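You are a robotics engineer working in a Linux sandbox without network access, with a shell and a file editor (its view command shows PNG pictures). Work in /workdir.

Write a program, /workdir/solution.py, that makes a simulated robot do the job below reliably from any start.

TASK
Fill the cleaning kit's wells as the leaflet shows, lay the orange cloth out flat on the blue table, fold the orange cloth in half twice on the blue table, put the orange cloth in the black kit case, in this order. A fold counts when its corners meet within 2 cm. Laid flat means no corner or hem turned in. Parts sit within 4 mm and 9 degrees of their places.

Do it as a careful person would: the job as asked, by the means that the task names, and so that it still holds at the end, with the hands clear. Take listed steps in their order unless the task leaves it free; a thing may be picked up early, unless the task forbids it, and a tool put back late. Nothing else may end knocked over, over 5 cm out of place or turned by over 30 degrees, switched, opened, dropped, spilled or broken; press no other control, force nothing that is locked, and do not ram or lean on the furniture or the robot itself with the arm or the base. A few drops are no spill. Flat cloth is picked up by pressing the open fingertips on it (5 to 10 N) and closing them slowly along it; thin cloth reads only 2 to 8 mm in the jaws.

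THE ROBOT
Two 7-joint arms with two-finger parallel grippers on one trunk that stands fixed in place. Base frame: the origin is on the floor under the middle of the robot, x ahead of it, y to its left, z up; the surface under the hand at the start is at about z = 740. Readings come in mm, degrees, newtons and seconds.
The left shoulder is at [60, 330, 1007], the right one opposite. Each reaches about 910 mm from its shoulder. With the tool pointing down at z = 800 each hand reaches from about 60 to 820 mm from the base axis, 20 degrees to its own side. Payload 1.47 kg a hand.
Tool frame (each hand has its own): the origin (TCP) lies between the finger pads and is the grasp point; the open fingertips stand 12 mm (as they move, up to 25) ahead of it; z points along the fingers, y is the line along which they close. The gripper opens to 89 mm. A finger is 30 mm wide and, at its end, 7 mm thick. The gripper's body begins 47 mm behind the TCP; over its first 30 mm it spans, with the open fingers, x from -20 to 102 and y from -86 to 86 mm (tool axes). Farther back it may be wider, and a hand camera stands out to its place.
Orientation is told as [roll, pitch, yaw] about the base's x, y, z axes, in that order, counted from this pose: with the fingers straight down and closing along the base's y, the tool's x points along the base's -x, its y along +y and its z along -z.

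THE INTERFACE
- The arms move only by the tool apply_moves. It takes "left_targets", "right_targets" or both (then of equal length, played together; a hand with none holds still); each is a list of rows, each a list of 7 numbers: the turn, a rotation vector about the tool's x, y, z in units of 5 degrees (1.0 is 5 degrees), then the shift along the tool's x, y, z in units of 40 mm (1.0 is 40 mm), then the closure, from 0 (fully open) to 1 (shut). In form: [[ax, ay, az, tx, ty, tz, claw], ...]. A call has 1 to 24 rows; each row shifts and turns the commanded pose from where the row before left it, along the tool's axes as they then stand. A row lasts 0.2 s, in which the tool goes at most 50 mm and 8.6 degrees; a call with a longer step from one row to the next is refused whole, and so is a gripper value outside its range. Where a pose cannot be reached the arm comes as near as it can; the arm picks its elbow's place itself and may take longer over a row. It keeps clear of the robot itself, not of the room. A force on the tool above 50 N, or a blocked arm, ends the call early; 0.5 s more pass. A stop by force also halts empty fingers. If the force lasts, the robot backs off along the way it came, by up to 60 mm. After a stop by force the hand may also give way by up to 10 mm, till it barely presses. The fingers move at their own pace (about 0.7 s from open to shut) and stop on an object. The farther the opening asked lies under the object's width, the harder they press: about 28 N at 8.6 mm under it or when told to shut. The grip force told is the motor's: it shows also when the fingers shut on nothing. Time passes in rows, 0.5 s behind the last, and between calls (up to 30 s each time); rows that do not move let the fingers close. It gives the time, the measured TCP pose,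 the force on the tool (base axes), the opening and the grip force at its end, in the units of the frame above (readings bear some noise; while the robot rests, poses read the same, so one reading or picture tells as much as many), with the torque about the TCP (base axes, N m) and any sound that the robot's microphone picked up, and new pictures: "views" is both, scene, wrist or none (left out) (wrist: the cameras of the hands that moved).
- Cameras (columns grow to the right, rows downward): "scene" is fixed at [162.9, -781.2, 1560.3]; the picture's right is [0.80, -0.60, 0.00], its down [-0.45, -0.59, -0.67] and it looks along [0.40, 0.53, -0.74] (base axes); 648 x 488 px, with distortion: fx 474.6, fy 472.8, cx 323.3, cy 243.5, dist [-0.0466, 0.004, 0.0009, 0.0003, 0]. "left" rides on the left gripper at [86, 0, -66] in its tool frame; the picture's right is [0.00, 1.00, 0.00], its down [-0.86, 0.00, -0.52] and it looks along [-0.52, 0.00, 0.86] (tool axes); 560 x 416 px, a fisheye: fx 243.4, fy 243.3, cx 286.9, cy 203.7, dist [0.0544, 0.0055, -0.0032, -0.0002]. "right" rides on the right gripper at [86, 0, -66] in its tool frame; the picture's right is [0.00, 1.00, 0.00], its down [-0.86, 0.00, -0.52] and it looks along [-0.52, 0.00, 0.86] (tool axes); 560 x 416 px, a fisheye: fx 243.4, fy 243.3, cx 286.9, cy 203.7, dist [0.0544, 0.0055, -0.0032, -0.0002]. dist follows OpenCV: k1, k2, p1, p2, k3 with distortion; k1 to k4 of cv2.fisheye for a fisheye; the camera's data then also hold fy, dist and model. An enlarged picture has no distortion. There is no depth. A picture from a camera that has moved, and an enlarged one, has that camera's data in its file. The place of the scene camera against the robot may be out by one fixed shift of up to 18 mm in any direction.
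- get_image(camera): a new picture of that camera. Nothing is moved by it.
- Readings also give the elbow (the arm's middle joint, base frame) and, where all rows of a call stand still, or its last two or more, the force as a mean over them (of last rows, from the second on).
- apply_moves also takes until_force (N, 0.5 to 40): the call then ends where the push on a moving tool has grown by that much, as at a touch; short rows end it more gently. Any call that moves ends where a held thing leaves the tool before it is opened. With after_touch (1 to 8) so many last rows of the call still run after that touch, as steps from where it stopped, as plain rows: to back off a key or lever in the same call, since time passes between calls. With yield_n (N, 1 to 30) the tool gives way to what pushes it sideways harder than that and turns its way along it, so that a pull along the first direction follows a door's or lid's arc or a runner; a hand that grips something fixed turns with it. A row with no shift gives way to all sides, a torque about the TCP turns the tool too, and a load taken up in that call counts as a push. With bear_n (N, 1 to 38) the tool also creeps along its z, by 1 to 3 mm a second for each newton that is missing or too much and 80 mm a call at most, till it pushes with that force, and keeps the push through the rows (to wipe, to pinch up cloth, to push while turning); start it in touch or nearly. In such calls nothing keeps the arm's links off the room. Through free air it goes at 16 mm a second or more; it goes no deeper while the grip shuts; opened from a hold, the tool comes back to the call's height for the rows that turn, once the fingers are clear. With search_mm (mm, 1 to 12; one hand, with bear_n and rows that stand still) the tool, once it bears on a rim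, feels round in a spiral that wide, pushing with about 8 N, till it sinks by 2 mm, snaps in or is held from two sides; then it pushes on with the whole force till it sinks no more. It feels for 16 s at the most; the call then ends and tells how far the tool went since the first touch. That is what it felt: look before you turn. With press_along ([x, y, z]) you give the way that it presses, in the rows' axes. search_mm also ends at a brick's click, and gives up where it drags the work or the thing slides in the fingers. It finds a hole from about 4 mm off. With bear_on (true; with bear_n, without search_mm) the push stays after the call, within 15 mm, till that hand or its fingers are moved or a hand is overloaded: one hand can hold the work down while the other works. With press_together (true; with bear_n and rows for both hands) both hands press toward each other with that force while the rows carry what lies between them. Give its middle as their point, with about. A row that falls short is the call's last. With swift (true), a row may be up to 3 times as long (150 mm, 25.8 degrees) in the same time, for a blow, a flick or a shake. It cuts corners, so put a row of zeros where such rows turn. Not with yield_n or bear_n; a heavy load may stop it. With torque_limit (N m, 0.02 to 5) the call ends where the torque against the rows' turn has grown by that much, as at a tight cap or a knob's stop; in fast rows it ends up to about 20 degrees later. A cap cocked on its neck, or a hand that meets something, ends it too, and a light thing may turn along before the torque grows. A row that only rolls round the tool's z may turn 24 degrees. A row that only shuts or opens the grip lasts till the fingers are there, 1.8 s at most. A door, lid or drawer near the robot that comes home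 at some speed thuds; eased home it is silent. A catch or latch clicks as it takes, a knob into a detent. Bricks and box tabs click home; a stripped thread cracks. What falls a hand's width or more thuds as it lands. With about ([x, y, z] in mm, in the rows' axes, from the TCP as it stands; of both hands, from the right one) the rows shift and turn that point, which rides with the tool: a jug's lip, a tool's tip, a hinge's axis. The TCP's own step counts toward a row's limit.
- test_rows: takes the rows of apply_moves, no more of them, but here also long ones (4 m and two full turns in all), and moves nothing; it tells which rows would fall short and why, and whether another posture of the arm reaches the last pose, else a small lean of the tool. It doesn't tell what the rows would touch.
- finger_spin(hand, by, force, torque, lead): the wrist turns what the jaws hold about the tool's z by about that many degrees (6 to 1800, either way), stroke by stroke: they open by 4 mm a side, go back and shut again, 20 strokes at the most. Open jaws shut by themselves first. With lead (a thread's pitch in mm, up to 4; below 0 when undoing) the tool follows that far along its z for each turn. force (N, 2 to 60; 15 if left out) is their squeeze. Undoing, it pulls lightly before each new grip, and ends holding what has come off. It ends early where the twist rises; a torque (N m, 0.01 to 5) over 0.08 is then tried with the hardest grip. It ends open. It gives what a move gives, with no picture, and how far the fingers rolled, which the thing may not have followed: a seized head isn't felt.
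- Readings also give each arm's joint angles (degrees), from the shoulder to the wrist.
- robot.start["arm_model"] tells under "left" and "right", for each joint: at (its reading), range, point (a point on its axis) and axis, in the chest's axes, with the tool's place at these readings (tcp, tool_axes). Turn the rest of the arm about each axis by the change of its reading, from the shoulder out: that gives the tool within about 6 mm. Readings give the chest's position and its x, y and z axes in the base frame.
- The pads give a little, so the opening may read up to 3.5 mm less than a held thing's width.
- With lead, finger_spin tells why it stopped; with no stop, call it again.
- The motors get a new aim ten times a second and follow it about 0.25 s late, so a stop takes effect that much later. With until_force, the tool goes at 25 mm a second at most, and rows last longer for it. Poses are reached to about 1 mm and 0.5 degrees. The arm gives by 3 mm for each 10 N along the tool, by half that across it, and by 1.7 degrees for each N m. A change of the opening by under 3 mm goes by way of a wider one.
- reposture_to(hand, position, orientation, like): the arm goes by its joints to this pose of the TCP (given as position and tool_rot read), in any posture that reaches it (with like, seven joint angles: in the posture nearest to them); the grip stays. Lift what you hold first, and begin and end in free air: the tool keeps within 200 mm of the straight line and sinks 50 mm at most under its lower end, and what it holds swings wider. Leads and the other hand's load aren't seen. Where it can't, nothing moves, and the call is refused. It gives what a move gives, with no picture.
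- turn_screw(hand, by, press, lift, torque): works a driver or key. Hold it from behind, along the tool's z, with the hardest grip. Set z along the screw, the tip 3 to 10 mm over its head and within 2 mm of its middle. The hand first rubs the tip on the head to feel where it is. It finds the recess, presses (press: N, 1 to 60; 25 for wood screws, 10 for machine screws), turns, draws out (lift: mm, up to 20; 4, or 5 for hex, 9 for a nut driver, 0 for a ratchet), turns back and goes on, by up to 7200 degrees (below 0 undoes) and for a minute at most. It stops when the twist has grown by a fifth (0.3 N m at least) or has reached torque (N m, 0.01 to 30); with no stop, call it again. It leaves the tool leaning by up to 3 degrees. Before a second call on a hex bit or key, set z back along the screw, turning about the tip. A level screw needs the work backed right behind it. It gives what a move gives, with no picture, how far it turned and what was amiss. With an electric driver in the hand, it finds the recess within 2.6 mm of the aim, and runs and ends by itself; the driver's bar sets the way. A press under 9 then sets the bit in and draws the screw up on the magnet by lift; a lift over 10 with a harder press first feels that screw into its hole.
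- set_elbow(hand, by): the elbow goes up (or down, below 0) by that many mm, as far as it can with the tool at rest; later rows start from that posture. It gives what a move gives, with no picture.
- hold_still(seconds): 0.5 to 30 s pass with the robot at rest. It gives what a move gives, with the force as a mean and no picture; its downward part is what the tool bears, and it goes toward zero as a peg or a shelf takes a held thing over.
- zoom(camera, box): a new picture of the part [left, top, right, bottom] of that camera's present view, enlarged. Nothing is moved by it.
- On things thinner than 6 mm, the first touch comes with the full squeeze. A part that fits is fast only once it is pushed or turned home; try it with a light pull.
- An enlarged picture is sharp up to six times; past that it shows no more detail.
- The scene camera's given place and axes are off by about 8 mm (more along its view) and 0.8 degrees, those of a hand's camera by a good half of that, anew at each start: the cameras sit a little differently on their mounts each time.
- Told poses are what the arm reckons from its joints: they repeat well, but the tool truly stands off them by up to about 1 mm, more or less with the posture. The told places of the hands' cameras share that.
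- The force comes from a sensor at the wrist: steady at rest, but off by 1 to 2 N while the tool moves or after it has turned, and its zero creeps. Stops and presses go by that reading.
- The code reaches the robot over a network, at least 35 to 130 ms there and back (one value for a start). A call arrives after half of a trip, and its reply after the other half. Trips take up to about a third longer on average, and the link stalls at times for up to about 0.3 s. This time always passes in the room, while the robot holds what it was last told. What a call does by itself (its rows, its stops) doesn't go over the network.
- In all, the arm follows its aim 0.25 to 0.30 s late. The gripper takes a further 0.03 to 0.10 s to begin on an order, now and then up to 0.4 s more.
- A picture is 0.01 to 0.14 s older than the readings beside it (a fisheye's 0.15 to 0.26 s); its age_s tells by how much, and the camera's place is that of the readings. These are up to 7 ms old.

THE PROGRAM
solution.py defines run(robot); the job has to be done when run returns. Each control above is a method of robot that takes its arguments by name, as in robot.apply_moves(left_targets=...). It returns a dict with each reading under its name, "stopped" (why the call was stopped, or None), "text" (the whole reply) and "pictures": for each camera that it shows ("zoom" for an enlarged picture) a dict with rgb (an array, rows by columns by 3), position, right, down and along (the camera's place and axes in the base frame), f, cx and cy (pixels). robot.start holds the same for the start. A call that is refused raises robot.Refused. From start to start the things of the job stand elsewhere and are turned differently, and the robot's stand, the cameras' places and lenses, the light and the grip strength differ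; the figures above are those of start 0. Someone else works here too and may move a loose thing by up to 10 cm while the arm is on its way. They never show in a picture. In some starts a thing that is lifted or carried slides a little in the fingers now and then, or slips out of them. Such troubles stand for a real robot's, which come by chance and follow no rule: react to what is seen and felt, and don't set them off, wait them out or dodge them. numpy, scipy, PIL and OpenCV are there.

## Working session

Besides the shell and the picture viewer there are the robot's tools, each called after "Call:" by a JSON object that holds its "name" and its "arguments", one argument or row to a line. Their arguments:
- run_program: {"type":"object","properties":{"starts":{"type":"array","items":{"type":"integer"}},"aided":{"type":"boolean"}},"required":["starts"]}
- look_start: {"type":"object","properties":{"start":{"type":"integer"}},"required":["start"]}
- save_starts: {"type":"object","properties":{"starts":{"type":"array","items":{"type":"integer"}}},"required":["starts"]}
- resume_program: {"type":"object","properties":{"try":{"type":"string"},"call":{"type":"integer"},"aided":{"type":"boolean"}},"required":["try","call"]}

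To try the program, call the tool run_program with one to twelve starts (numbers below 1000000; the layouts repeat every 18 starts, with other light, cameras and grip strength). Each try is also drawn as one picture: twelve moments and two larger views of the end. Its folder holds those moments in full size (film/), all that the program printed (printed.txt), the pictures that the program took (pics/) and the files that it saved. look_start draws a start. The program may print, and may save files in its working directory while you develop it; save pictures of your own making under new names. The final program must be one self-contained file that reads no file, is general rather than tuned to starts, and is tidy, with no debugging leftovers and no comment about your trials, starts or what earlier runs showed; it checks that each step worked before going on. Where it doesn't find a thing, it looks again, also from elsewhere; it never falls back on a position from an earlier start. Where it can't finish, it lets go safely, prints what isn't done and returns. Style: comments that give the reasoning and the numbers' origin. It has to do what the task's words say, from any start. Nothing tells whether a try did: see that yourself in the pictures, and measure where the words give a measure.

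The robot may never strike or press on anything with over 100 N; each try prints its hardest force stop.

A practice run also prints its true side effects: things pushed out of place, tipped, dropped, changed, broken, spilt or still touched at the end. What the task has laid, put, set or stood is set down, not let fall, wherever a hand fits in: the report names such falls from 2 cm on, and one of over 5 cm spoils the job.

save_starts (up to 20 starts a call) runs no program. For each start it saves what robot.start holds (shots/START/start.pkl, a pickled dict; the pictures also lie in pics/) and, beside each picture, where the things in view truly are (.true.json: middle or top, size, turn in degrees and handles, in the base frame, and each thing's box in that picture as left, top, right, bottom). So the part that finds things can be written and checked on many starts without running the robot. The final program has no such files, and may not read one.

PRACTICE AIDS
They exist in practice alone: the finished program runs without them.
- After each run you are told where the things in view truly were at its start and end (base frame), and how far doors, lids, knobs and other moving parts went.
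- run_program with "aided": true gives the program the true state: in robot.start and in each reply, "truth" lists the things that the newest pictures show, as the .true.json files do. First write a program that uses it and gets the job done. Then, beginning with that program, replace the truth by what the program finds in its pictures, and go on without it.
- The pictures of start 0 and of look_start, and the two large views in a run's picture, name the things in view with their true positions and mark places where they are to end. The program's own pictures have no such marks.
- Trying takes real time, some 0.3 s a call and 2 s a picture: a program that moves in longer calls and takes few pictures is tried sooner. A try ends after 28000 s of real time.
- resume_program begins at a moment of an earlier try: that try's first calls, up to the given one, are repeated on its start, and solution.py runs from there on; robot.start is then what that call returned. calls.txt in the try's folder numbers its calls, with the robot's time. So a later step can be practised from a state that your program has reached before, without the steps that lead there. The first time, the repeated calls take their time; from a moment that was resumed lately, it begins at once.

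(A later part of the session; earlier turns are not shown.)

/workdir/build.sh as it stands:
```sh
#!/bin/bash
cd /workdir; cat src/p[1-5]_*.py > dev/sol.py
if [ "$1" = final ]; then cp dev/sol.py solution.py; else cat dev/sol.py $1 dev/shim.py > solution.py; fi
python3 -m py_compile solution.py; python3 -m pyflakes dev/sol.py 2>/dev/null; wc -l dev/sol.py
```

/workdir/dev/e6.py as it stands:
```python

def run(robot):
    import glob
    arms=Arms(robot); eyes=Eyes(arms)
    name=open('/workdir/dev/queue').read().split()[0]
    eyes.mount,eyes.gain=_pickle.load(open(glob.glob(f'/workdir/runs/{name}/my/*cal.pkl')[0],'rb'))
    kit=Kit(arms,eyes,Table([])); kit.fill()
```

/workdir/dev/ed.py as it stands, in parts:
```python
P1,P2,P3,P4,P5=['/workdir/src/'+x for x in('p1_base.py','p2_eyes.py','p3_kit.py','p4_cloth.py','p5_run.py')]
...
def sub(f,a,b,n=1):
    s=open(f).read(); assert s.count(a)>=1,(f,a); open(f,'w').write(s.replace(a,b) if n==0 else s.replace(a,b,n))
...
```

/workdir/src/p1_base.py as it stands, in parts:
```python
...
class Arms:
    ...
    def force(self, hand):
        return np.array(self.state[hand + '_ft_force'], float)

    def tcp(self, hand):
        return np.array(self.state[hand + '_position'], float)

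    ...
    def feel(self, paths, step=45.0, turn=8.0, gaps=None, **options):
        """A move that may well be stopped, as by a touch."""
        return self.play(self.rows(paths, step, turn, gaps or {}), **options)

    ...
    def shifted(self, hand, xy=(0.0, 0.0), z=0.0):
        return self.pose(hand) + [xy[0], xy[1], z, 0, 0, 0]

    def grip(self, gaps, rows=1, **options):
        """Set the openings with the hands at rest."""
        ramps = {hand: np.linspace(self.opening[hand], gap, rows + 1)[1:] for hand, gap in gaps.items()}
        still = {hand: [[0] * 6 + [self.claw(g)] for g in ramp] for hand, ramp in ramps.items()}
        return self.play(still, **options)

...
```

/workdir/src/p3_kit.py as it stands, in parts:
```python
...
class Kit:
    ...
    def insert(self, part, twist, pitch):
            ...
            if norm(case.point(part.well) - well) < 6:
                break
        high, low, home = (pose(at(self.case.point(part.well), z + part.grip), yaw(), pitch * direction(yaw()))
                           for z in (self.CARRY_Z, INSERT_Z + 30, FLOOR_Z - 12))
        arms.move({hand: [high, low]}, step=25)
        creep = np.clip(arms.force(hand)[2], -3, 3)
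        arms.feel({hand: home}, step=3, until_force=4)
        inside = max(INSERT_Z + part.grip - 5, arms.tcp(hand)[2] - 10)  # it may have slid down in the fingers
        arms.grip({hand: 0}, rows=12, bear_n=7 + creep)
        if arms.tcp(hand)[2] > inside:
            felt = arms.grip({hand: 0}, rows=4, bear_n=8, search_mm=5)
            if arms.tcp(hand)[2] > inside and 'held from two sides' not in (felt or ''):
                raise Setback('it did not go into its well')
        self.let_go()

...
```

View /workdir/runs/040_start2/film.png

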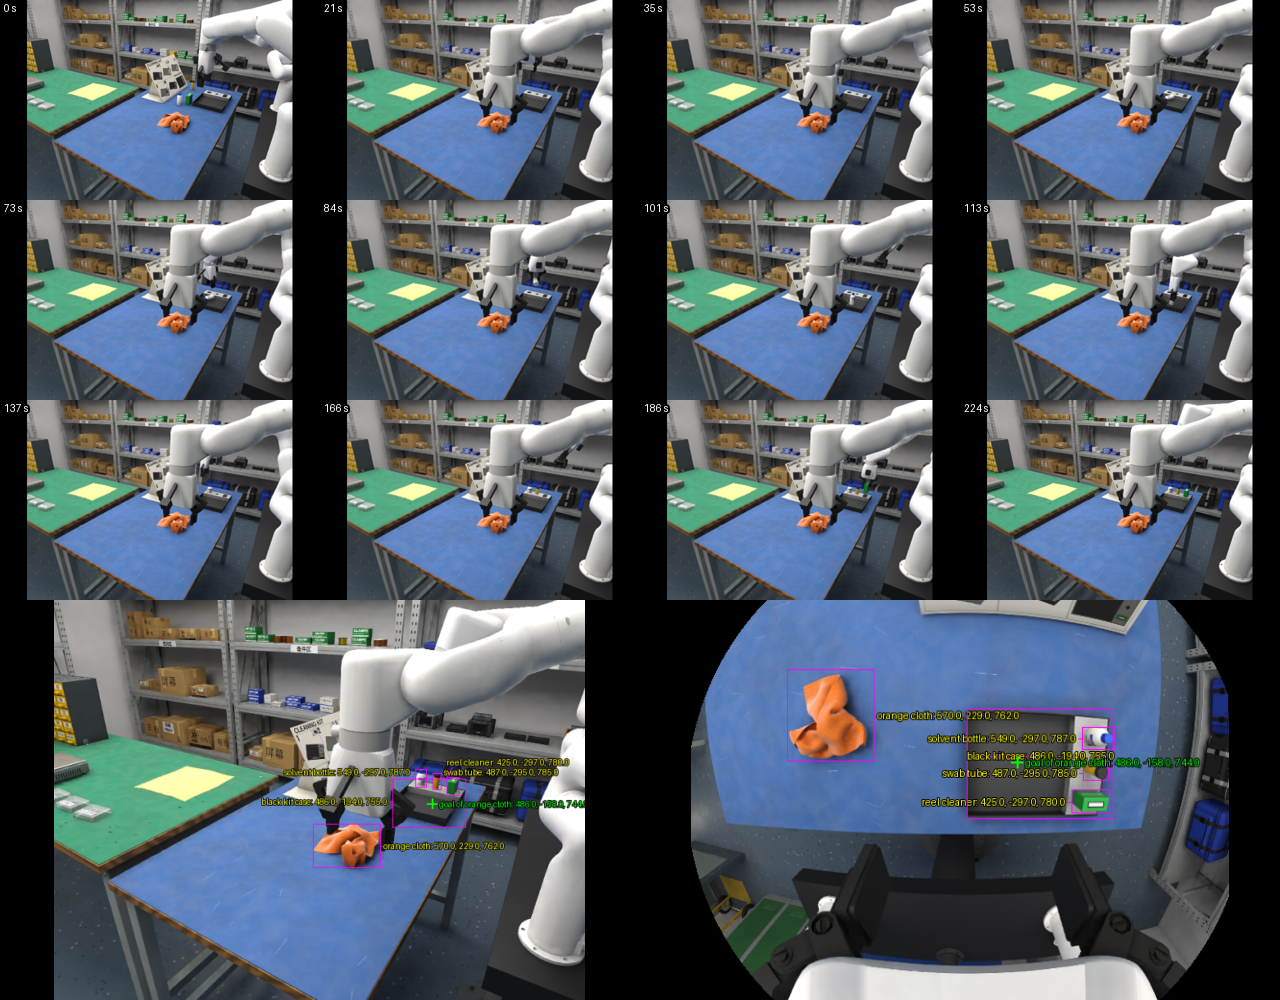

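```bash
cd /workdir && grep -E "^(2[3-5]|4[3-6]|6[3-8]|8[3-8]) " runs/040_start2/log.txt | cut -c1-330
```

```text
23 87.7 fill>pick>stand_up  r[477, -134, 814][-1, 75, 119] g33.5 F[0, 0, -1] J[38, 41, 18, 111, -70, 97, 156, 1197]   |solven ([484, -146, 808], -124.0, 0)
24 89.6 fill>pick>stand_up {'until_force': 3} r[477, -135, 802][-1, 75, 119] g33.5 F[0, 0, 1] J[38, 42, 18, 110, -70, 96, 157, 1190] ['stopped in row 7 (right hand): touch']  |solven ([484, -147, 796], -124.0, 0)
25 91.6 pick>stand_up>grip  r[476, -134, 802][0, 75, 120] g55.8 F[0, 0, 0] J[38, 42, 18, 110, -70, 96, 157, 1190]   |solven ([483, -146, 787], -123.0, 0)
43 118.4 fill>insert  r[552, -293, 860][0, 0, -180] g33.1 F[0, 0, 0][0.02, 0.0, 0.0] J[11, 12, -6, 121, 1, 47, 4, 1283]   |solven ([555, -293, 842], -123.0, 0)
44 121.5 fill>insert {'until_force': 4} r[550, -293, 828][0, 0, -180] g33.1 F[0, 0, 0][-0.01, 0.02, 0.0] J[10, 15, -6, 123, 2, 42, 3, 1276] ['stopped in row 13 (right hand): touch']  |solven ([554, -293, 811], -123.0, 0)
45 124.5 fill>insert>grip {'bear_n': np.float64(6.7)} r[549, -292, 824][0, 0, -180] g33.1 F[0, 0, -1][-0.04, -0.04, 0.01] J[10, 16, -6, 123, 2, 42, 3, 1275]   |solven ([553, -293, 806], -123.0, 0)
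46 125.5 insert>let_go>grip  r[549, -292, 824][0, 0, -180] g47.6 F[0, 0, 0][-0.03, -0.06, 0.01] J[10, 16, -6, 123, 2, 42, 3, 1275]   |solven ([553, -293, 787], -125.0, 0)
63 151.4 fill>insert  r[489, -291, 861][0, 0, -180] g22.2 F[0, 0, -1][-0.04, -0.05, 0.01] J[4, 1, 1, 134, 0, 44, 5, 1299]   |swab t ([492, -291, 840], 15.0, 0)
64 156.2 fill>insert {'until_force': 4} r[489, -291, 807][0, 0, -180] g21.8 F[-1, 0, 1][-0.01, 0.02, 0.0] J[4, 8, 1, 137, 0, 35, 5, 1289] ['stopped in row 21 (right hand): touch']  |swab t ([491, -291, 785], 15.0, 0)
65 159.1 fill>insert>grip {'bear_n': np.float64(6.4)} r[489, -291, 807][0, 0, -180] g21.8 F[-3, -1, 7][-0.03, 0.15, 0.0] J[4, 8, 1, 136, 0, 35, 5, 1289]   |swab t ([492, -291, 785], 15.0, 0)
66 160.5 insert>let_go>grip  r[489, -291, 807][0, 0, -180] g35.9 F[0, 0, 0][0.03, 0.01, 0.0] J[4, 8, 1, 136, 0, 35, 5, 1289]  
67 161.9 fill>insert>let_go  r[489, -291, 874][0, 0, -180] g35.9 F[0, 0, 0][0.04, 0.03, -0.01] J[4, 0, 1, 133, 0, 46, 5, 1300]  
68 164.3 survey>views>travel  r[491, -302, 1106][0, 13, -180] g88.9 F[0, 0, 0] J[3, -19, 1, 117, 0, 69, 4, 1301]  
83 186.4 fill>insert  r[428, -291, 861][0, 0, 90] g28.1 F[0, 0, -1][0.01, -0.01, -0.01] J[5, -10, 1, 147, 0, 43, 96, 1305]   |reel c ([428, -290, 835], 90.0, 0)
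84 189.6 fill>insert {'until_force': 4} r[428, -291, 830][0, 0, 90] g28.1 F[0, -1, 0][-0.04, -0.01, 0.02] J[5, -5, 1, 148, 0, 37, 96, 1304] ['stopped in row 13 (right hand): touch']  |reel c ([429, -290, 804], 90.0, 0)
85 192.6 fill>insert>grip {'bear_n': np.float64(6.3)} r[429, -292, 826][0, 0, 90] g28.1 F[1, -4, 0][-0.22, -0.04, 0.06] J[5, -5, 1, 148, 0, 36, 97, 1303]   |reel c ([429, -291, 800], 90.0, 1)
86 211.7 fill>insert>grip {'bear_n': 8, 'search_mm': 5} r[424, -298, 806][-1, 0, 90] g28.1 F[5, 1, 5][0.18, -0.17, 0.02] J[4, -3, 1, 151, 0, 30, 96, 1302] ['the right tool went since the first touch: [-5.2, -5.4, 0.1]']  |solven ([549, -297, 787], -124.0, 0) |swab t ([487, -295, 785], 15.0, 0) |reel c ([425, -297, 780], 90.0, 1)
87 214.3 insert>let_go>grip  r[423, -298, 805][0, 0, 90] g42.1 F[0, 0, 0][0.03, -0.03, 0.0] J[4, -2, 1, 150, 0, 32, 95, 1302]   |reel c ([425, -297, 780], 90.0, 0)
88 215.7 fill>insert>let_go  r[419, -299, 871][0, 0, 90] g42.1 F[0, 0, 0][-0.01, 0.01, 0.0] J[4, -13, 1, 148, 0, 45, 95, 1304]  
```

```bash
cd /workdir && cat dev/ed.py && python3 - <<'E'
import sys; sys.path.insert(0,'dev')
from ed import *
sub(P3,"""        arms.grip({hand: 0}, rows=12, bear_n=7 + creep)
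        if arms.tcp(hand)[2] > inside:
""","""        arms.grip({hand: 0}, rows=12, bear_n=7 + creep)
        if arms.force(hand)[2] < 4 + creep:  # it has only now slipped off the rim
            arms.feel({hand: arms.shifted(hand, z=home[2] - arms.tcp(hand)[2])}, step=3, until_force=5)
        if arms.tcp(hand)[2] > inside:
""")
E
echo 039_start10 > dev/queue; ./build.sh dev/e6.py; KEEP='s/x/x/' dev/T 039/10 83 95; sed -n 84,88p runs/039_start10/calls.txt
```

```text
P1,P2,P3,P4,P5=['/workdir/src/'+x for x in('p1_base.py','p2_eyes.py','p3_kit.py','p4_cloth.py','p5_run.py')]
import re
def sub(f,a,b,n=1):
    s=open(f).read(); assert s.count(a)>=1,(f,a); open(f,'w').write(s.replace(a,b) if n==0 else s.replace(a,b,n))
def fn(f,name,new):
    "replace the def of that name"
    s=open(f).read(); m=re.search(r'^( *)def '+name+r'\(',s,re.M); assert m,name
    ind=len(m.group(1)); e=re.compile(r'\n\n+(?= {0,%d}\S)|\n*\Z'%ind).search(s,m.end())
    open(f,'w').write(s[:m.start()]+new.strip('\n')+s[e.start():] if new else s[:m.start()]+s[e.end():])
1539 dev/sol.py
84 pick {'until_force': 6} r[547,-148,802][0,0,-161] g46.0 
85 grip r[547,-148,802][0,0,-161] g28.1 
86 pick r[547,-148,920][0,0,-161] g0.0 ['stopped in row 5 (right hand): the held thing left the tool'] |reel c ([555,-193,754],-169.0,90)
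PRINT reel cleaner: stopped in row 5 (right hand): the held thing left the tool; the commanded pose is now the measured one
SURVEY case [389.3,-139.4] 269.9 {'solv': [452,-241,827],'swab': [392,-239,783],'reel': [556,-193,761]} [1,1,0]
93 travel r[470,-192,898][0,0,180] g88.8 
PRINT reel cleaner: it is no longer where it was seen
84 129.9 s apply_moves
85 131.0 s apply_moves
86 133.0 s apply_moves
87 135.4 s apply_moves
88 135.5 s zoom
```

Call:
{"name": "resume_program", "arguments": {
  "try": "039_start10",
  "call": 86,
  "aided": true
}}

```text
start 10: the program ran to its end; ended at 220 s after 52 calls; force stops 0; side effects: none; picture: runs/041_start10/film.png
truly, at the start (base frame, mm): solvent bottle middle [618.0, -240.0, 784.0], turned 92.0 degrees; swab tube middle [561.0, -54.0, 781.0], turned 76.0 degrees; reel cleaner middle [547.0, -149.0, 776.0], turned -161.0 degrees; orange cloth middle [464.0, 319.0, 763.0], its own corners [[417.0, 395.0, 748.0], [450.0, 317.0, 741.0], [405.0, 286.0, 741.0], [548.0, 385.0, 741.0]], 24% lying open; blue table top [580.0, 150.0, 740.0], turned -90.0 degrees; black kit case top [390.0, -104.0, 744.0], turned -90.0 degrees
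truly, at the end (base frame, mm): solvent bottle middle [453.0, -242.0, 787.0], turned 72.0 degrees; swab tube middle [392.0, -242.0, 785.0], turned 46.0 degrees; reel cleaner middle [331.0, -241.0, 780.0], turned 90.0 degrees; orange cloth middle [464.0, 319.0, 763.0], its own corners [[417.0, 395.0, 748.0], [450.0, 317.0, 741.0], [405.0, 286.0, 741.0], [548.0, 385.0, 741.0]], 24% lying open; blue table top [580.0, 150.0, 740.0], turned -90.0 degrees; black kit case top [390.0, -103.0, 744.0], turned -90.0 degrees; black kit case middle [390.0, -140.0, 755.0], turned -90.0 degrees; leaflet middle [776.0, -79.0, 873.0], turned -95.0 degrees
```

```bash
cd /workdir && KEEP='s/x/x/' dev/T 041/10 0 62 300
```

```text
1 __init__ 
SURVEY case [389.2,-139.4] 269.9 {'solv': [453,-241,827],'swab': [392,-240,783],'reel': [556,-193,762]} [1,1,0]
10 travel r[468,-192,900][0,0,180] g88.8 
TOP reel cleaner [556.5,-193.4] 101.3 ([1.5,-0.4],-89.7)
13 travel r[544,-132,898][0,0,-78] g88.8 
15 travel r[569,-256,898][0,0,101] g88.8 
16 travel r[570,-256,898][0,0,102] g88.8 
18 travel r[559,-210,828][0,-15,102] g72.0 
19 stand_up {'until_force': 6} r[560,-211,768][0,-15,101] g72.0 
20 grip r[560,-211,768][0,-15,101] g56.0 |reel c ([557,-193,754],-169.0,90)
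21 stand_up r[379,-87,917][-2,68,119] g56.0 |reel c ([386,-98,896],-150.0,7)
22 stand_up r[379,-85,812][-1,75,119] g56.0 |reel c ([386,-98,793],-150.0,0)
23 stand_up {'until_force': 3} r[379,-85,802][-1,75,119] g56.0 ['stopped in row 6 (right hand): touch'] |reel c ([387,-98,783],-150.0,0)
24 grip r[379,-85,802][-1,75,119] g78.0 |reel c ([387,-98,780],-150.0,0)
25 stand_up r[379,-85,922][-1,75,119] g78.0 
26 stand_up r[390,-103,965][0,0,120] g78.0 
PRINT reel cleaner: it had fallen over
SURVEY case [388.9,-139.6] 269.9 {'solv': [452,-241,826],'swab': [391,-240,782],'reel': [387,-96,788]} [1,1,0]
33 travel r[300,-96,902][0,0,180] g87.2 
TOP reel cleaner [387.9,-97.6] -149.9 ([0.9,0.4],0.1)
35 travel r[388,-97,855][0,0,-150] g45.6 
37 pick {'until_force': 6} r[388,-98,806][0,0,-150] g45.6 
38 grip r[387,-98,806][0,0,-150] g28.1 |reel c ([387,-98,780],-150.0,1)
39 pick r[388,-98,920][0,0,-150] g28.1 |reel c ([387,-98,894],-150.0,1)
40 insert r[329,-155,919][0,0,90] g28.1[0.06,0.04,0.0] |reel c ([329,-155,893],91.0,1)
42 insert r[330,-242,860][0,0,90] g28.1[0.06,0.03,0.0] |reel c ([330,-242,834],90.0,0)
43 insert {'until_force': 4} r[330,-242,806][0,0,90] g28.1[-0.05,-0.02,-0.01] ['stopped in row 21 (right hand): touch'] |reel c ([330,-241,780],90.0,0)
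44 grip BEAR r[331,-242,806][0,0,90] g28.1 F[-3,-1,8][-0.11,0.22,0.0] |reel c ([331,-241,780],90.0,0)
45 grip r[331,-242,806][0,0,90] g42.0[-0.02,-0.01,0.0] 
46 let_go r[329,-242,873][0,0,90] g42.0[-0.06,0.0,-0.01] 
SURVEY case [390.1,-139.5] 269.9 {'solv': [453,-241,828],'swab': [392,-240,783],'reel': [329,-240,792]} [1,1,1]
END
```

```bash
cd /workdir; ./build.sh
```

```text
1539 dev/sol.py
```

Call:
{"name": "run_program", "arguments": {
  "starts": [1,2,3,4,5,7,8,9,12,13,15,17],
  "aided": true
}}

```text
start 1: the program ran to its end; ended at 692 s after 343 calls; force stops 0; side effects: none; picture: runs/042_start1/film.png
truly, at the start (base frame, mm): solvent bottle middle [537.0, -41.0, 784.0], turned 46.0 degrees; swab tube middle [670.0, -228.0, 781.0], turned -96.0 degrees; reel cleaner middle [629.0, -166.0, 776.0], turned -54.0 degrees; orange cloth middle [458.0, 291.0, 760.0], its own corners [[374.0, 351.0, 745.0], [448.0, 292.0, 741.0], [411.0, 231.0, 757.0], [523.0, 401.0, 741.0]], 26% lying open; blue table top [630.0, 50.0, 740.0], turned -90.0 degrees; black kit case top [440.0, -204.0, 744.0], turned -90.0 degrees
truly, at the end (base frame, mm): solvent bottle middle [501.0, -343.0, 787.0], turned 46.0 degrees; swab tube middle [441.0, -342.0, 785.0], turned -21.0 degrees; reel cleaner middle [379.0, -342.0, 780.0], turned -91.0 degrees; orange cloth middle [429.0, -198.0, 751.0], its own corners [[499.0, -122.0, 745.0], [489.0, -124.0, 751.0], [471.0, -133.0, 755.0], [496.0, -130.0, 752.0]], 25% lying open; blue table top [630.0, 50.0, 740.0], turned -90.0 degrees; black kit case top [440.0, -204.0, 744.0], turned -90.0 degrees; black kit case middle [440.0, -241.0, 755.0], turned -90.0 degrees

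start 2: the program ran to its end; ended at 595 s after 297 calls; force stops 0; side effects: none; picture: runs/042_start2/film.png
truly, at the start (base frame, mm): solvent bottle middle [680.0, -24.0, 784.0], turned 11.0 degrees; swab tube middle [710.0, -333.0, 781.0], turned -45.0 degrees; reel cleaner middle [627.0, -67.0, 776.0], turned 90.0 degrees; orange cloth middle [570.0, 229.0, 762.0], its own corners [[528.0, 309.0, 748.0], [550.0, 232.0, 742.0], [522.0, 230.0, 758.0], [668.0, 296.0, 741.0]], 24% lying open; blue table top [680.0, 100.0, 740.0], turned -90.0 degrees; black kit case top [490.0, -154.0, 744.0], turned -90.0 degrees; black kit case middle [490.0, -190.0, 755.0], turned -90.0 degrees; leaflet middle [875.0, -181.0, 873.0], turned -91.0 degrees
truly, at the end (base frame, mm): solvent bottle middle [551.0, -293.0, 787.0], turned -33.0 degrees; swab tube middle [493.0, -292.0, 785.0], turned 15.0 degrees; reel cleaner middle [429.0, -292.0, 780.0], turned 90.0 degrees; orange cloth middle [484.0, -147.0, 748.0], its own corners [[547.0, -72.0, 756.0], [535.0, -81.0, 745.0], [555.0, -80.0, 760.0], [550.0, -74.0, 761.0]], 26% lying open; blue table top [680.0, 100.0, 740.0], turned -90.0 degrees; black kit case top [490.0, -153.0, 744.0], turned -90.0 degrees; black kit case middle [490.0, -190.0, 755.0], turned -90.0 degrees

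start 3: the program ran to its end; ended at 569 s after 287 calls; force stops 0; side effects: none; picture: runs/042_start3/film.png
truly, at the start (base frame, mm): solvent bottle middle [631.0, -355.0, 784.0], turned 75.0 degrees; swab tube middle [706.0, -317.0, 781.0], turned -6.0 degrees; reel cleaner middle [725.0, -165.0, 776.0], turned 62.0 degrees; orange cloth middle [508.0, 220.0, 761.0], its own corners [[413.0, 243.0, 752.0], [482.0, 205.0, 743.0], [539.0, 124.0, 784.0], [545.0, 347.0, 741.0]], 28% lying open; blue table top [680.0, 0.0, 740.0], turned -90.0 degrees; black kit case top [490.0, -254.0, 744.0], turned -90.0 degrees
truly, at the end (base frame, mm): solvent bottle middle [551.0, -393.0, 787.0], turned 76.0 degrees; swab tube middle [491.0, -392.0, 785.0], turned 54.0 degrees; reel cleaner middle [430.0, -392.0, 780.0], turned -89.0 degrees; orange cloth middle [494.0, -252.0, 753.0], its own corners [[550.0, -179.0, 753.0], [547.0, -174.0, 745.0], [561.0, -189.0, 750.0], [548.0, -179.0, 755.0]], 24% lying open; blue table top [680.0, 0.0, 740.0], turned -90.0 degrees; black kit case top [490.0, -254.0, 744.0], turned -90.0 degrees; black kit case middle [490.0, -290.0, 755.0], turned -90.0 degrees

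start 4: the program ran to its end; ended at 633 s after 315 calls; force stops 0; side effects: none; picture: runs/042_start4/film.png
truly, at the start (base frame, mm): solvent bottle middle [627.0, 14.0, 784.0], turned 64.0 degrees; swab tube middle [694.0, -134.0, 781.0], turned -88.0 degrees; reel cleaner middle [501.0, -49.0, 776.0], turned -50.0 degrees; orange cloth middle [490.0, 271.0, 760.0], its own corners [[418.0, 324.0, 754.0], [483.0, 266.0, 741.0], [466.0, 242.0, 796.0], [532.0, 374.0, 741.0]], 28% lying open; blue table top [630.0, 50.0, 740.0], turned -90.0 degrees; black kit case top [440.0, -204.0, 744.0], turned -90.0 degrees
truly, at the end (base frame, mm): solvent bottle middle [503.0, -343.0, 787.0], turned 64.0 degrees; swab tube middle [443.0, -343.0, 785.0], turned 2.0 degrees; reel cleaner middle [381.0, -343.0, 780.0], turned -90.0 degrees; orange cloth middle [430.0, -205.0, 752.0], its own corners [[483.0, -126.0, 754.0], [476.0, -139.0, 752.0], [493.0, -125.0, 748.0], [492.0, -138.0, 753.0]], 25% lying open; blue table top [630.0, 50.0, 740.0], turned -90.0 degrees; black kit case top [440.0, -204.0, 744.0], turned -90.0 degrees; black kit case middle [440.0, -240.0, 755.0], turned -90.0 degrees

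start 5: the program ran to its end; ended at 790 s after 382 calls; force stops 0; side effects: none; picture: runs/042_start5/film.png
truly, at the start (base frame, mm): solvent bottle middle [693.0, -269.0, 784.0], turned -67.0 degrees; swab tube middle [524.0, -36.0, 781.0], turned 71.0 degrees; reel cleaner middle [626.0, -447.0, 776.0], turned 17.0 degrees; orange cloth middle [603.0, 328.0, 761.0], its own corners [[553.0, 406.0, 751.0], [573.0, 321.0, 742.0], [526.0, 288.0, 741.0], [687.0, 381.0, 741.0]], 22% lying open; blue table top [680.0, 50.0, 740.0], turned -90.0 degrees; black kit case top [490.0, -204.0, 744.0], turned -90.0 degrees
truly, at the end (base frame, mm): solvent bottle middle [553.0, -343.0, 787.0], turned -112.0 degrees; swab tube middle [493.0, -342.0, 785.0], turned 71.0 degrees; reel cleaner middle [431.0, -342.0, 780.0], turned -91.0 degrees; orange cloth middle [568.0, 160.0, 745.0], its own corners [[560.0, 51.0, 741.0], [735.0, 224.0, 741.0], [479.0, 327.0, 746.0], [399.0, 96.0, 741.0]], 76% lying open; blue table top [680.0, 50.0, 740.0], turned -90.0 degrees; black kit case top [490.0, -204.0, 744.0], turned -90.0 degrees; black kit case middle [490.0, -240.0, 755.0], turned -90.0 degrees

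start 7: the program ran to its end; ended at 548 s after 274 calls; force stops 0; side effects: none; picture: runs/042_start7/film.png
truly, at the start (base frame, mm): solvent bottle middle [596.0, -453.0, 784.0], turned -128.0 degrees; swab tube middle [600.0, -164.0, 781.0], turned -80.0 degrees; reel cleaner middle [660.0, -323.0, 776.0], turned -153.0 degrees; orange cloth middle [560.0, 223.0, 760.0], its own corners [[465.0, 248.0, 745.0], [535.0, 204.0, 743.0], [538.0, 180.0, 763.0], [597.0, 333.0, 741.0]], 28% lying open; blue table top [630.0, 0.0, 740.0], turned -90.0 degrees; black kit case top [440.0, -254.0, 744.0], turned -90.0 degrees; black kit case middle [440.0, -290.0, 755.0], turned -90.0 degrees; leaflet middle [827.0, -327.0, 873.0], turned -97.0 degrees
truly, at the end (base frame, mm): solvent bottle middle [503.0, -393.0, 787.0], turned -158.0 degrees; swab tube middle [442.0, -394.0, 785.0], turned -80.0 degrees; reel cleaner middle [380.0, -393.0, 780.0], turned 90.0 degrees; orange cloth middle [431.0, -244.0, 752.0], its own corners [[494.0, -171.0, 751.0], [497.0, -166.0, 745.0], [502.0, -185.0, 747.0], [469.0, -182.0, 758.0]], 25% lying open; blue table top [630.0, 0.0, 740.0], turned -90.0 degrees; black kit case top [440.0, -254.0, 744.0], turned -90.0 degrees; black kit case middle [440.0, -290.0, 755.0], turned -90.0 degrees

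start 8: the program ran to its end; ended at 511 s after 250 calls; force stops 0; side effects: none; picture: runs/042_start8/film.png
truly, at the start (base frame, mm): solvent bottle middle [619.0, -145.0, 784.0], turned -22.0 degrees; swab tube middle [497.0, 12.0, 781.0], turned 122.0 degrees; reel cleaner middle [627.0, -321.0, 776.0], turned -85.0 degrees; orange cloth middle [477.0, 284.0, 760.0], its own corners [[394.0, 337.0, 751.0], [457.0, 282.0, 741.0], [451.0, 176.0, 742.0], [566.0, 378.0, 741.0]], 30% lying open; blue table top [580.0, 50.0, 740.0], turned -90.0 degrees; black kit case top [390.0, -204.0, 744.0], turned -90.0 degrees; black kit case middle [390.0, -240.0, 755.0], turned -90.0 degrees; leaflet middle [783.0, -254.0, 873.0], turned -94.0 degrees
truly, at the end (base frame, mm): solvent bottle middle [452.0, -343.0, 787.0], turned -82.0 degrees; swab tube middle [392.0, -343.0, 785.0], turned 123.0 degrees; reel cleaner middle [329.0, -341.0, 780.0], turned -90.0 degrees; orange cloth middle [381.0, -191.0, 748.0], its own corners [[449.0, -119.0, 747.0], [448.0, -120.0, 745.0], [452.0, -123.0, 751.0], [445.0, -115.0, 754.0]], 26% lying open; blue table top [580.0, 50.0, 740.0], turned -90.0 degrees; black kit case top [390.0, -204.0, 744.0], turned -90.0 degrees; black kit case middle [390.0, -240.0, 755.0], turned -90.0 degrees; leaflet middle [783.0, -254.0, 873.0], turned -94.0 degrees

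start 9: the program ran to its end; ended at 539 s after 265 calls; force stops 0; side effects: none; picture: runs/042_start9/film.png
truly, at the start (base frame, mm): solvent bottle middle [554.0, -192.0, 784.0], turned -25.0 degrees; swab tube middle [607.0, -64.0, 781.0], turned 113.0 degrees; reel cleaner middle [578.0, 102.0, 776.0], turned 12.0 degrees; orange cloth middle [485.0, 337.0, 759.0], its own corners [[421.0, 406.0, 751.0], [480.0, 346.0, 741.0], [425.0, 300.0, 745.0], [563.0, 425.0, 741.0]], 27% lying open; blue table top [580.0, 150.0, 740.0], turned -90.0 degrees; black kit case top [390.0, -104.0, 744.0], turned -90.0 degrees
truly, at the end (base frame, mm): solvent bottle middle [452.0, -243.0, 787.0], turned -70.0 degrees; swab tube middle [393.0, -242.0, 785.0], turned 38.0 degrees; reel cleaner middle [330.0, -242.0, 780.0], turned -91.0 degrees; orange cloth middle [385.0, -101.0, 754.0], its own corners [[437.0, -18.0, 746.0], [443.0, -19.0, 745.0], [457.0, -43.0, 747.0], [444.0, -26.0, 754.0]], 24% lying open; blue table top [580.0, 150.0, 740.0], turned -90.0 degrees; black kit case top [390.0, -104.0, 744.0], turned -90.0 degrees; black kit case middle [390.0, -140.0, 755.0], turned -90.0 degrees

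start 12: the program ran to its end; ended at 325 s after 193 calls; force stops 0; side effects: none; picture: runs/042_start12/film.png
truly, at the start (base frame, mm): solvent bottle middle [794.0, -396.0, 784.0], turned -179.0 degrees; swab tube middle [676.0, -80.0, 781.0], turned 154.0 degrees; reel cleaner middle [739.0, -269.0, 776.0], turned -77.0 degrees; orange cloth middle [608.0, 244.0, 763.0], its own corners [[561.0, 323.0, 760.0], [554.0, 251.0, 743.0], [529.0, 212.0, 741.0], [677.0, 309.0, 741.0]], 21% lying open; blue table top [730.0, 50.0, 740.0], turned -90.0 degrees; black kit case top [540.0, -204.0, 744.0], turned -90.0 degrees
truly, at the end (base frame, mm): solvent bottle middle [603.0, -342.0, 787.0], turned -146.0 degrees; swab tube middle [543.0, -341.0, 785.0], turned 154.0 degrees; reel cleaner middle [480.0, -341.0, 780.0], turned -90.0 degrees; orange cloth middle [608.0, 244.0, 763.0], its own corners [[561.0, 323.0, 760.0], [554.0, 251.0, 743.0], [529.0, 212.0, 741.0], [677.0, 309.0, 741.0]], 21% lying open; blue table top [730.0, 50.0, 740.0], turned -90.0 degrees; black kit case top [540.0, -204.0, 744.0], turned -90.0 degrees; black kit case middle [540.0, -240.0, 755.0], turned -90.0 degrees

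start 13: the program ran to its end; ended at 1171 s after 564 calls; force stops 0; side effects: none; picture: runs/042_start13/film.png
truly, at the start (base frame, mm): solvent bottle middle [734.0, -360.0, 784.0], turned -19.0 degrees; swab tube middle [709.0, -275.0, 781.0], turned -146.0 degrees; reel cleaner middle [648.0, -148.0, 776.0], turned -14.0 degrees; orange cloth middle [532.0, 209.0, 759.0], its own corners [[461.0, 274.0, 749.0], [522.0, 207.0, 743.0], [490.0, 161.0, 756.0], [592.0, 310.0, 741.0]], 27% lying open; blue table top [680.0, 0.0, 740.0], turned -90.0 degrees; black kit case top [490.0, -254.0, 744.0], turned -90.0 degrees
truly, at the end (base frame, mm): solvent bottle middle [553.0, -393.0, 787.0], turned -94.0 degrees; swab tube middle [491.0, -392.0, 785.0], turned -71.0 degrees; reel cleaner middle [431.0, -393.0, 780.0], turned -91.0 degrees; orange cloth middle [456.0, -229.0, 763.0], its own corners [[448.0, -214.0, 745.0], [548.0, -196.0, 745.0], [542.0, -179.0, 745.0], [428.0, -205.0, 745.0]], 22% lying open; blue table top [680.0, 0.0, 740.0], turned -90.0 degrees; black kit case top [490.0, -254.0, 744.0], turned -90.0 degrees; black kit case middle [490.0, -290.0, 755.0], turned -90.0 degrees

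start 15: the program ran to its end; ended at 1067 s after 546 calls; force stops 0; side effects: none; picture: runs/042_start15/film.png
truly, at the start (base frame, mm): solvent bottle middle [651.0, -373.0, 784.0], turned -66.0 degrees; swab tube middle [660.0, -215.0, 781.0], turned 159.0 degrees; reel cleaner middle [512.0, -27.0, 776.0], turned 172.0 degrees; orange cloth middle [497.0, 243.0, 765.0], its own corners [[446.0, 314.0, 750.0], [461.0, 257.0, 741.0], [423.0, 211.0, 742.0], [597.0, 302.0, 741.0]], 22% lying open; blue table top [630.0, 50.0, 740.0], turned -90.0 degrees; black kit case top [440.0, -204.0, 744.0], turned -90.0 degrees
truly, at the end (base frame, mm): solvent bottle middle [502.0, -343.0, 787.0], turned -66.0 degrees; swab tube middle [441.0, -344.0, 785.0], turned -142.0 degrees; reel cleaner middle [380.0, -343.0, 780.0], turned 90.0 degrees; orange cloth middle [399.0, 232.0, 744.0], its own corners [[471.0, 94.0, 741.0], [426.0, 114.0, 741.0], [479.0, 370.0, 755.0], [435.0, 363.0, 759.0]], 49% lying open; blue table top [630.0, 50.0, 740.0], turned -90.0 degrees; black kit case top [440.0, -204.0, 744.0], turned -90.0 degrees; black kit case middle [440.0, -241.0, 755.0], turned -90.0 degrees

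start 17: the program ran to its end; ended at 626 s after 297 calls; force stops 0; side effects: none; picture: runs/042_start17/film.png
truly, at the start (base frame, mm): solvent bottle middle [636.0, -43.0, 784.0], turned 52.0 degrees; swab tube middle [583.0, -204.0, 781.0], turned 61.0 degrees; reel cleaner middle [641.0, -145.0, 776.0], turned -114.0 degrees; orange cloth middle [522.0, 184.0, 758.0], its own corners [[458.0, 257.0, 741.0], [483.0, 198.0, 741.0], [522.0, 52.0, 741.0], [607.0, 278.0, 741.0]], 34% lying open; blue table top [630.0, 0.0, 740.0], turned -90.0 degrees; black kit case top [440.0, -254.0, 744.0], turned -90.0 degrees; black kit case middle [440.0, -290.0, 755.0], turned -90.0 degrees; leaflet middle [791.0, -152.0, 873.0], turned -94.0 degrees
truly, at the end (base frame, mm): solvent bottle middle [503.0, -393.0, 787.0], turned 142.0 degrees; swab tube middle [442.0, -393.0, 785.0], turned 16.0 degrees; reel cleaner middle [380.0, -392.0, 780.0], turned 90.0 degrees; orange cloth middle [434.0, -249.0, 751.0], its own corners [[492.0, -172.0, 747.0], [488.0, -178.0, 752.0], [494.0, -185.0, 750.0], [492.0, -172.0, 745.0]], 25% lying open; blue table top [630.0, 0.0, 740.0], turned -90.0 degrees; black kit case top [440.0, -254.0, 744.0], turned -90.0 degrees; black kit case middle [440.0, -290.0, 755.0], turned -90.0 degrees
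```

```bash
cd /workdir; dev/S 042; grep -H PLACE runs/042*/log.txt
```

```text
042/1 692s one@100: 0.62 | two@122: 0.97 l1,15,4,17 z3,1,7,15 | smooth@148: 0.98 l0,14,4,8 z3,1,8,10 | edge@166: 0.99 l10,1,6,4 z1,9,1,6 | smooth@200: 0.99 l6,1,6,3 z1,12,1,6 | once@212: s293,147,299,148 0-3(7,1,-9) 1-2(2,-2,-1) | again@244: s149,139,151,141 1(-2,-1,4) 3(0,-6,4) 2(-12,-2,13) MAX 18 | stow@295: s151,150,149,144 1(-10,-2,6) 3(-3,-8,7) 2(-28,-11,10) MAX 32 | <all done>
042/2 595s <reel cleaner: it did not go into its well> | one@117: 0.59 | two@140: 0.99 l14,5,5,0 z1,1,1,12 | smooth@167: 1.00 l13,6,6,-1 z1,1,1,12 | once@179: s302,147,298,148 0-1(19,6,8) 3-2(-2,-2,0) | again@210: s154,147,150,151 0(9,-17,4) 2(8,-22,9) 3(12,-20,10) MAX 25 | stow@262: s146,155,154,153 0(12,9,11) 2(20,1,15) 3(15,7,16) MAX 25 | <all done>
042/3 569s one@97: 0.61 | two@119: 0.98 l4,4,10,0 z1,1,6,18 | smooth@145: 0.98 l3,4,8,1 z1,1,6,17 | once@157: s298,147,294,148 0-1(1,-9,11) 3-2(-5,-1,1) | again@195: s149,147,149,148 0(-6,-1,6) 3(-3,3,7) 2(-6,-2,8) MAX 10 | stow@251: s142,142,152,151 2(14,-15,5) 0(3,-5,8) 3(1,-5,10) MAX 21 | <all done>
042/4 633s one@100: 0.80 | slide@123: 0.82 | two@135: 0.99 l2,14,6,12 z1,1,5,13 | smooth@162: 1.00 l2,11,6,8 z1,1,5,13 | once@182: s300,148,301,149 0-3(4,3,3) 1-2(-14,-12,6) | again@213: s150,149,151,152 1(-7,11,11) 0(-6,4,15) 3(-4,7,16) MAX 18 | stow@266: s144,155,151,148 1(-17,-14,4) 3(-1,-13,5) 0(-10,-1,6) MAX 22 | <all done>
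042/5 790s <stopped in row 19 (left hand): the held thing left the tool; the commanded pose is now > | one@99: 0.21 | one@113: 0.34 | one@130: 0.41 | one@147: 0.28 | one@165: 0.48 | one@183: 0.25 | <stopped in row 3 (left hand): the held thing left the tool; the commanded pose is now t> | one@201: 0.47 | one@223: 0.39 | one@241: 0.74 | slide@263: 0.68 | <miss> | two@275: 0.19 | one@300: 0.37 | one@317: 0.26 | one@335: 0.42 | two@353: 0.83 | <giving up: the cloth does not lie flat> | <not done: laying the cloth flat; folding the cloth; putting the cloth in the case>
042/7 548s one@109: 0.67 | two@131: 0.97 l4,8,6,2 z1,1,7,17 | once@157: s296,147,299,148 0-1(1,-8,9) 3-2(-24,5,-5) | again@201: s149,150,150,145 0(-7,0,7) 2(-2,8,7) 3(-14,31,7) MAX 35 | stow@240: s144,150,150,139 2(5,-19,2) 0(-3,-5,6) 3(-28,-16,13) MAX 35 | <all done>
042/8 511s one@99: 0.55 | two@121: 0.99 l6,3,4,1 z1,1,8,11 | once@147: s299,149,301,149 0-1(5,-2,8) 3-2(1,-1,2) | again@179: s152,148,150,149 0(-3,-6,4) 3(3,0,7) 2(-1,-1,8) MAX 9 | stow@216: s151,151,151,149 0(1,1,2) 2(4,-3,6) 3(-3,5,9) MAX 11 | <all done>
042/9 539s one@97: 0.72 | <stopped in row 17 (left hand): the held thing left the tool; the commanded pose is now > | two@119: 1.00 l5,1,4,-1 z2,1,6,12 | once@153: s298,149,300,146 0-1(-1,2,1) 3-2(0,3,2) | again@183: s150,147,149,149 0(2,1,1) 3(-3,0,5) 2(-5,-2,6) MAX 9 | stow@220: s167,154,129,140 0(-6,1,1) 2(14,-24,2) 3(1,-7,9) MAX 32 | <all done>
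042/12 325s <reel cleaner: stopped in row 5 (right hand): the held thing left the tool; the commanded pose is now the measu> | <solvent bottle: the fingers did not close on it> | <reel cleaner: stopped in row 2 (right hand): the held thing left the tool; the commanded pose is now the measu> | <reel cleaner: it had fallen over> | <giving up: the table's edge is not where it was seen> | <not done: laying the cloth flat; folding the cloth; putting the cloth in the case>
042/13 1171s one@97: 0.66 | two@119: 0.98 l-1,21,6,10 z1,1,5,10 | smooth@145: 0.97 l0,20,6,6 z1,1,5,10 | edge@163: 0.98 l20,1,5,0 z6,13,1,1 | smooth@196: 0.98 l13,1,5,1 z6,19,1,1 | once@208: s294,149,296,148 0-3(2,-3,-5) 1-2(2,-2,-3) | again@239: s151,153,150,151 0(-18,0,2) 3(-20,-1,3) 1(-7,3,4) MAX 20 | stow@290: s173,167,108,117 1(100,18,0) 2(94,35,0) 3(-20,9,0) MAX 120 | <putting the cloth in the case: the cloth does not lie folded in the tray> | stow@290: s174,173,112,115 1(100,18,0) 2(94,35,0) 3(-20,9,0) MAX 120 | <the right hand fell short of its goal> | fetch@347: 0.21 | <the right hand fell short of its goal> | fetch@361: 0.21 | <the right hand fell short of its goal> | fetch@375: 0.21 | <the right hand fell short of its goal> | fetch@389: 0.21 | <the right hand fell short of its goal> | fetch@403: 0.21 | <the right hand fell short of its goal> | fetch@417: 0.21 | <the right hand fell short of its goal> | fetch@431: 0.21 | <the right hand fell short of its goal> | fetch@445: 0.21 | <the right hand fell short of its goal> | fetch@459: 0.21 | <the right hand fell short of its goal> | fetch@473: 0.21 | <the right hand fell short of its goal> | fetch@487: 0.21 | <the right hand fell short of its goal> | fetch@501: 0.21 | <the right hand fell short of its goal> | fetch@515: 0.21 | <the right hand fell short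 of its goal> | fetch@529: 0.21 | <the right hand fell short of its goal> | fetch@543: 0.21 | <the right hand fell short of its goal> | <giving up: the cloth does not lie flat> | <not done: laying the cloth flat; folding the cloth; putting the cloth in the case>
042/15 1067s one@98: 0.65 | slide@115: 0.79 | two@126: 1.00 l2,12,5,7 z1,1,1,10 | smooth@153: 1.00 l3,12,4,7 z1,1,1,10 | once@165: s300,147,302,150 0-3(3,3,2) 1-2(-10,-10,11) | again@196: s162,163,152,145 1(-9,13,3) 3(10,-7,5) 0(-13,-9,18) MAX 28 | <folding the cloth: the corners do not meet> | again@196: s162,163,151,145 1(-9,13,3) 3(10,-7,5) 0(-13,-9,18) MAX 28 | one@245: 0.28 | one@263: 0.32 | one@287: 0.36 | one@304: 0.26 | one@323: 0.44 | two@340: 0.39 | one@366: 0.51 | one@383: 0.27 | one@401: 0.39 | one@424: 0.28 | one@442: 0.67 | one@461: 0.33 | one@480: 0.33 | one@497: 0.44 | slide@517: 0.43 | <giving up: the cloth does not lie flat> | <not done: laying the cloth flat; folding the cloth; putting the cloth in the case>
042/17 625s one@96: 0.70 | two@118: 0.34 | one@144: 0.62 | slide@161: 0.62 | two@172: 0.98 l2,6,6,5 z13,11,2,1 | once@194: s297,146,298,150 0-3(1,-2,1) 1-2(-1,1,2) | again@224: s151,147,150,150 3(2,2,0) 1(-2,5,8) 2(-3,6,10) MAX 12 | stow@263: s141,144,161,150 0(0,0,2) 2(2,-13,5) 1(-4,-6,7) MAX 14 | <all done>
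runs/042_start1/log.txt:PLACE [470.5 234. ] 279.608097830565
runs/042_start13/log.txt:PLACE [522.5 208. ] 330.42990921187754
runs/042_start15/log.txt:PLACE [466.5 236. ] 280.3995714623553
runs/042_start17/log.txt:PLACE [470.5 234. ] 280.2697241404546
runs/042_start2/log.txt:PLACE [518.5 210. ] 329.74694406595256
runs/042_start3/log.txt:PLACE [522.5 208. ] 330.2305732773254
runs/042_start4/log.txt:PLACE [470.5 234. ] 280.03109669609995
runs/042_start5/log.txt:PLACE [518.5 210. ] 330.0
runs/042_start7/log.txt:PLACE [466.5 236. ] 279.6
runs/042_start8/log.txt:PLACE [418.5 260. ] 230.03836815477493
runs/042_start9/log.txt:PLACE [418.5 260. ] 229.93063682082158
```

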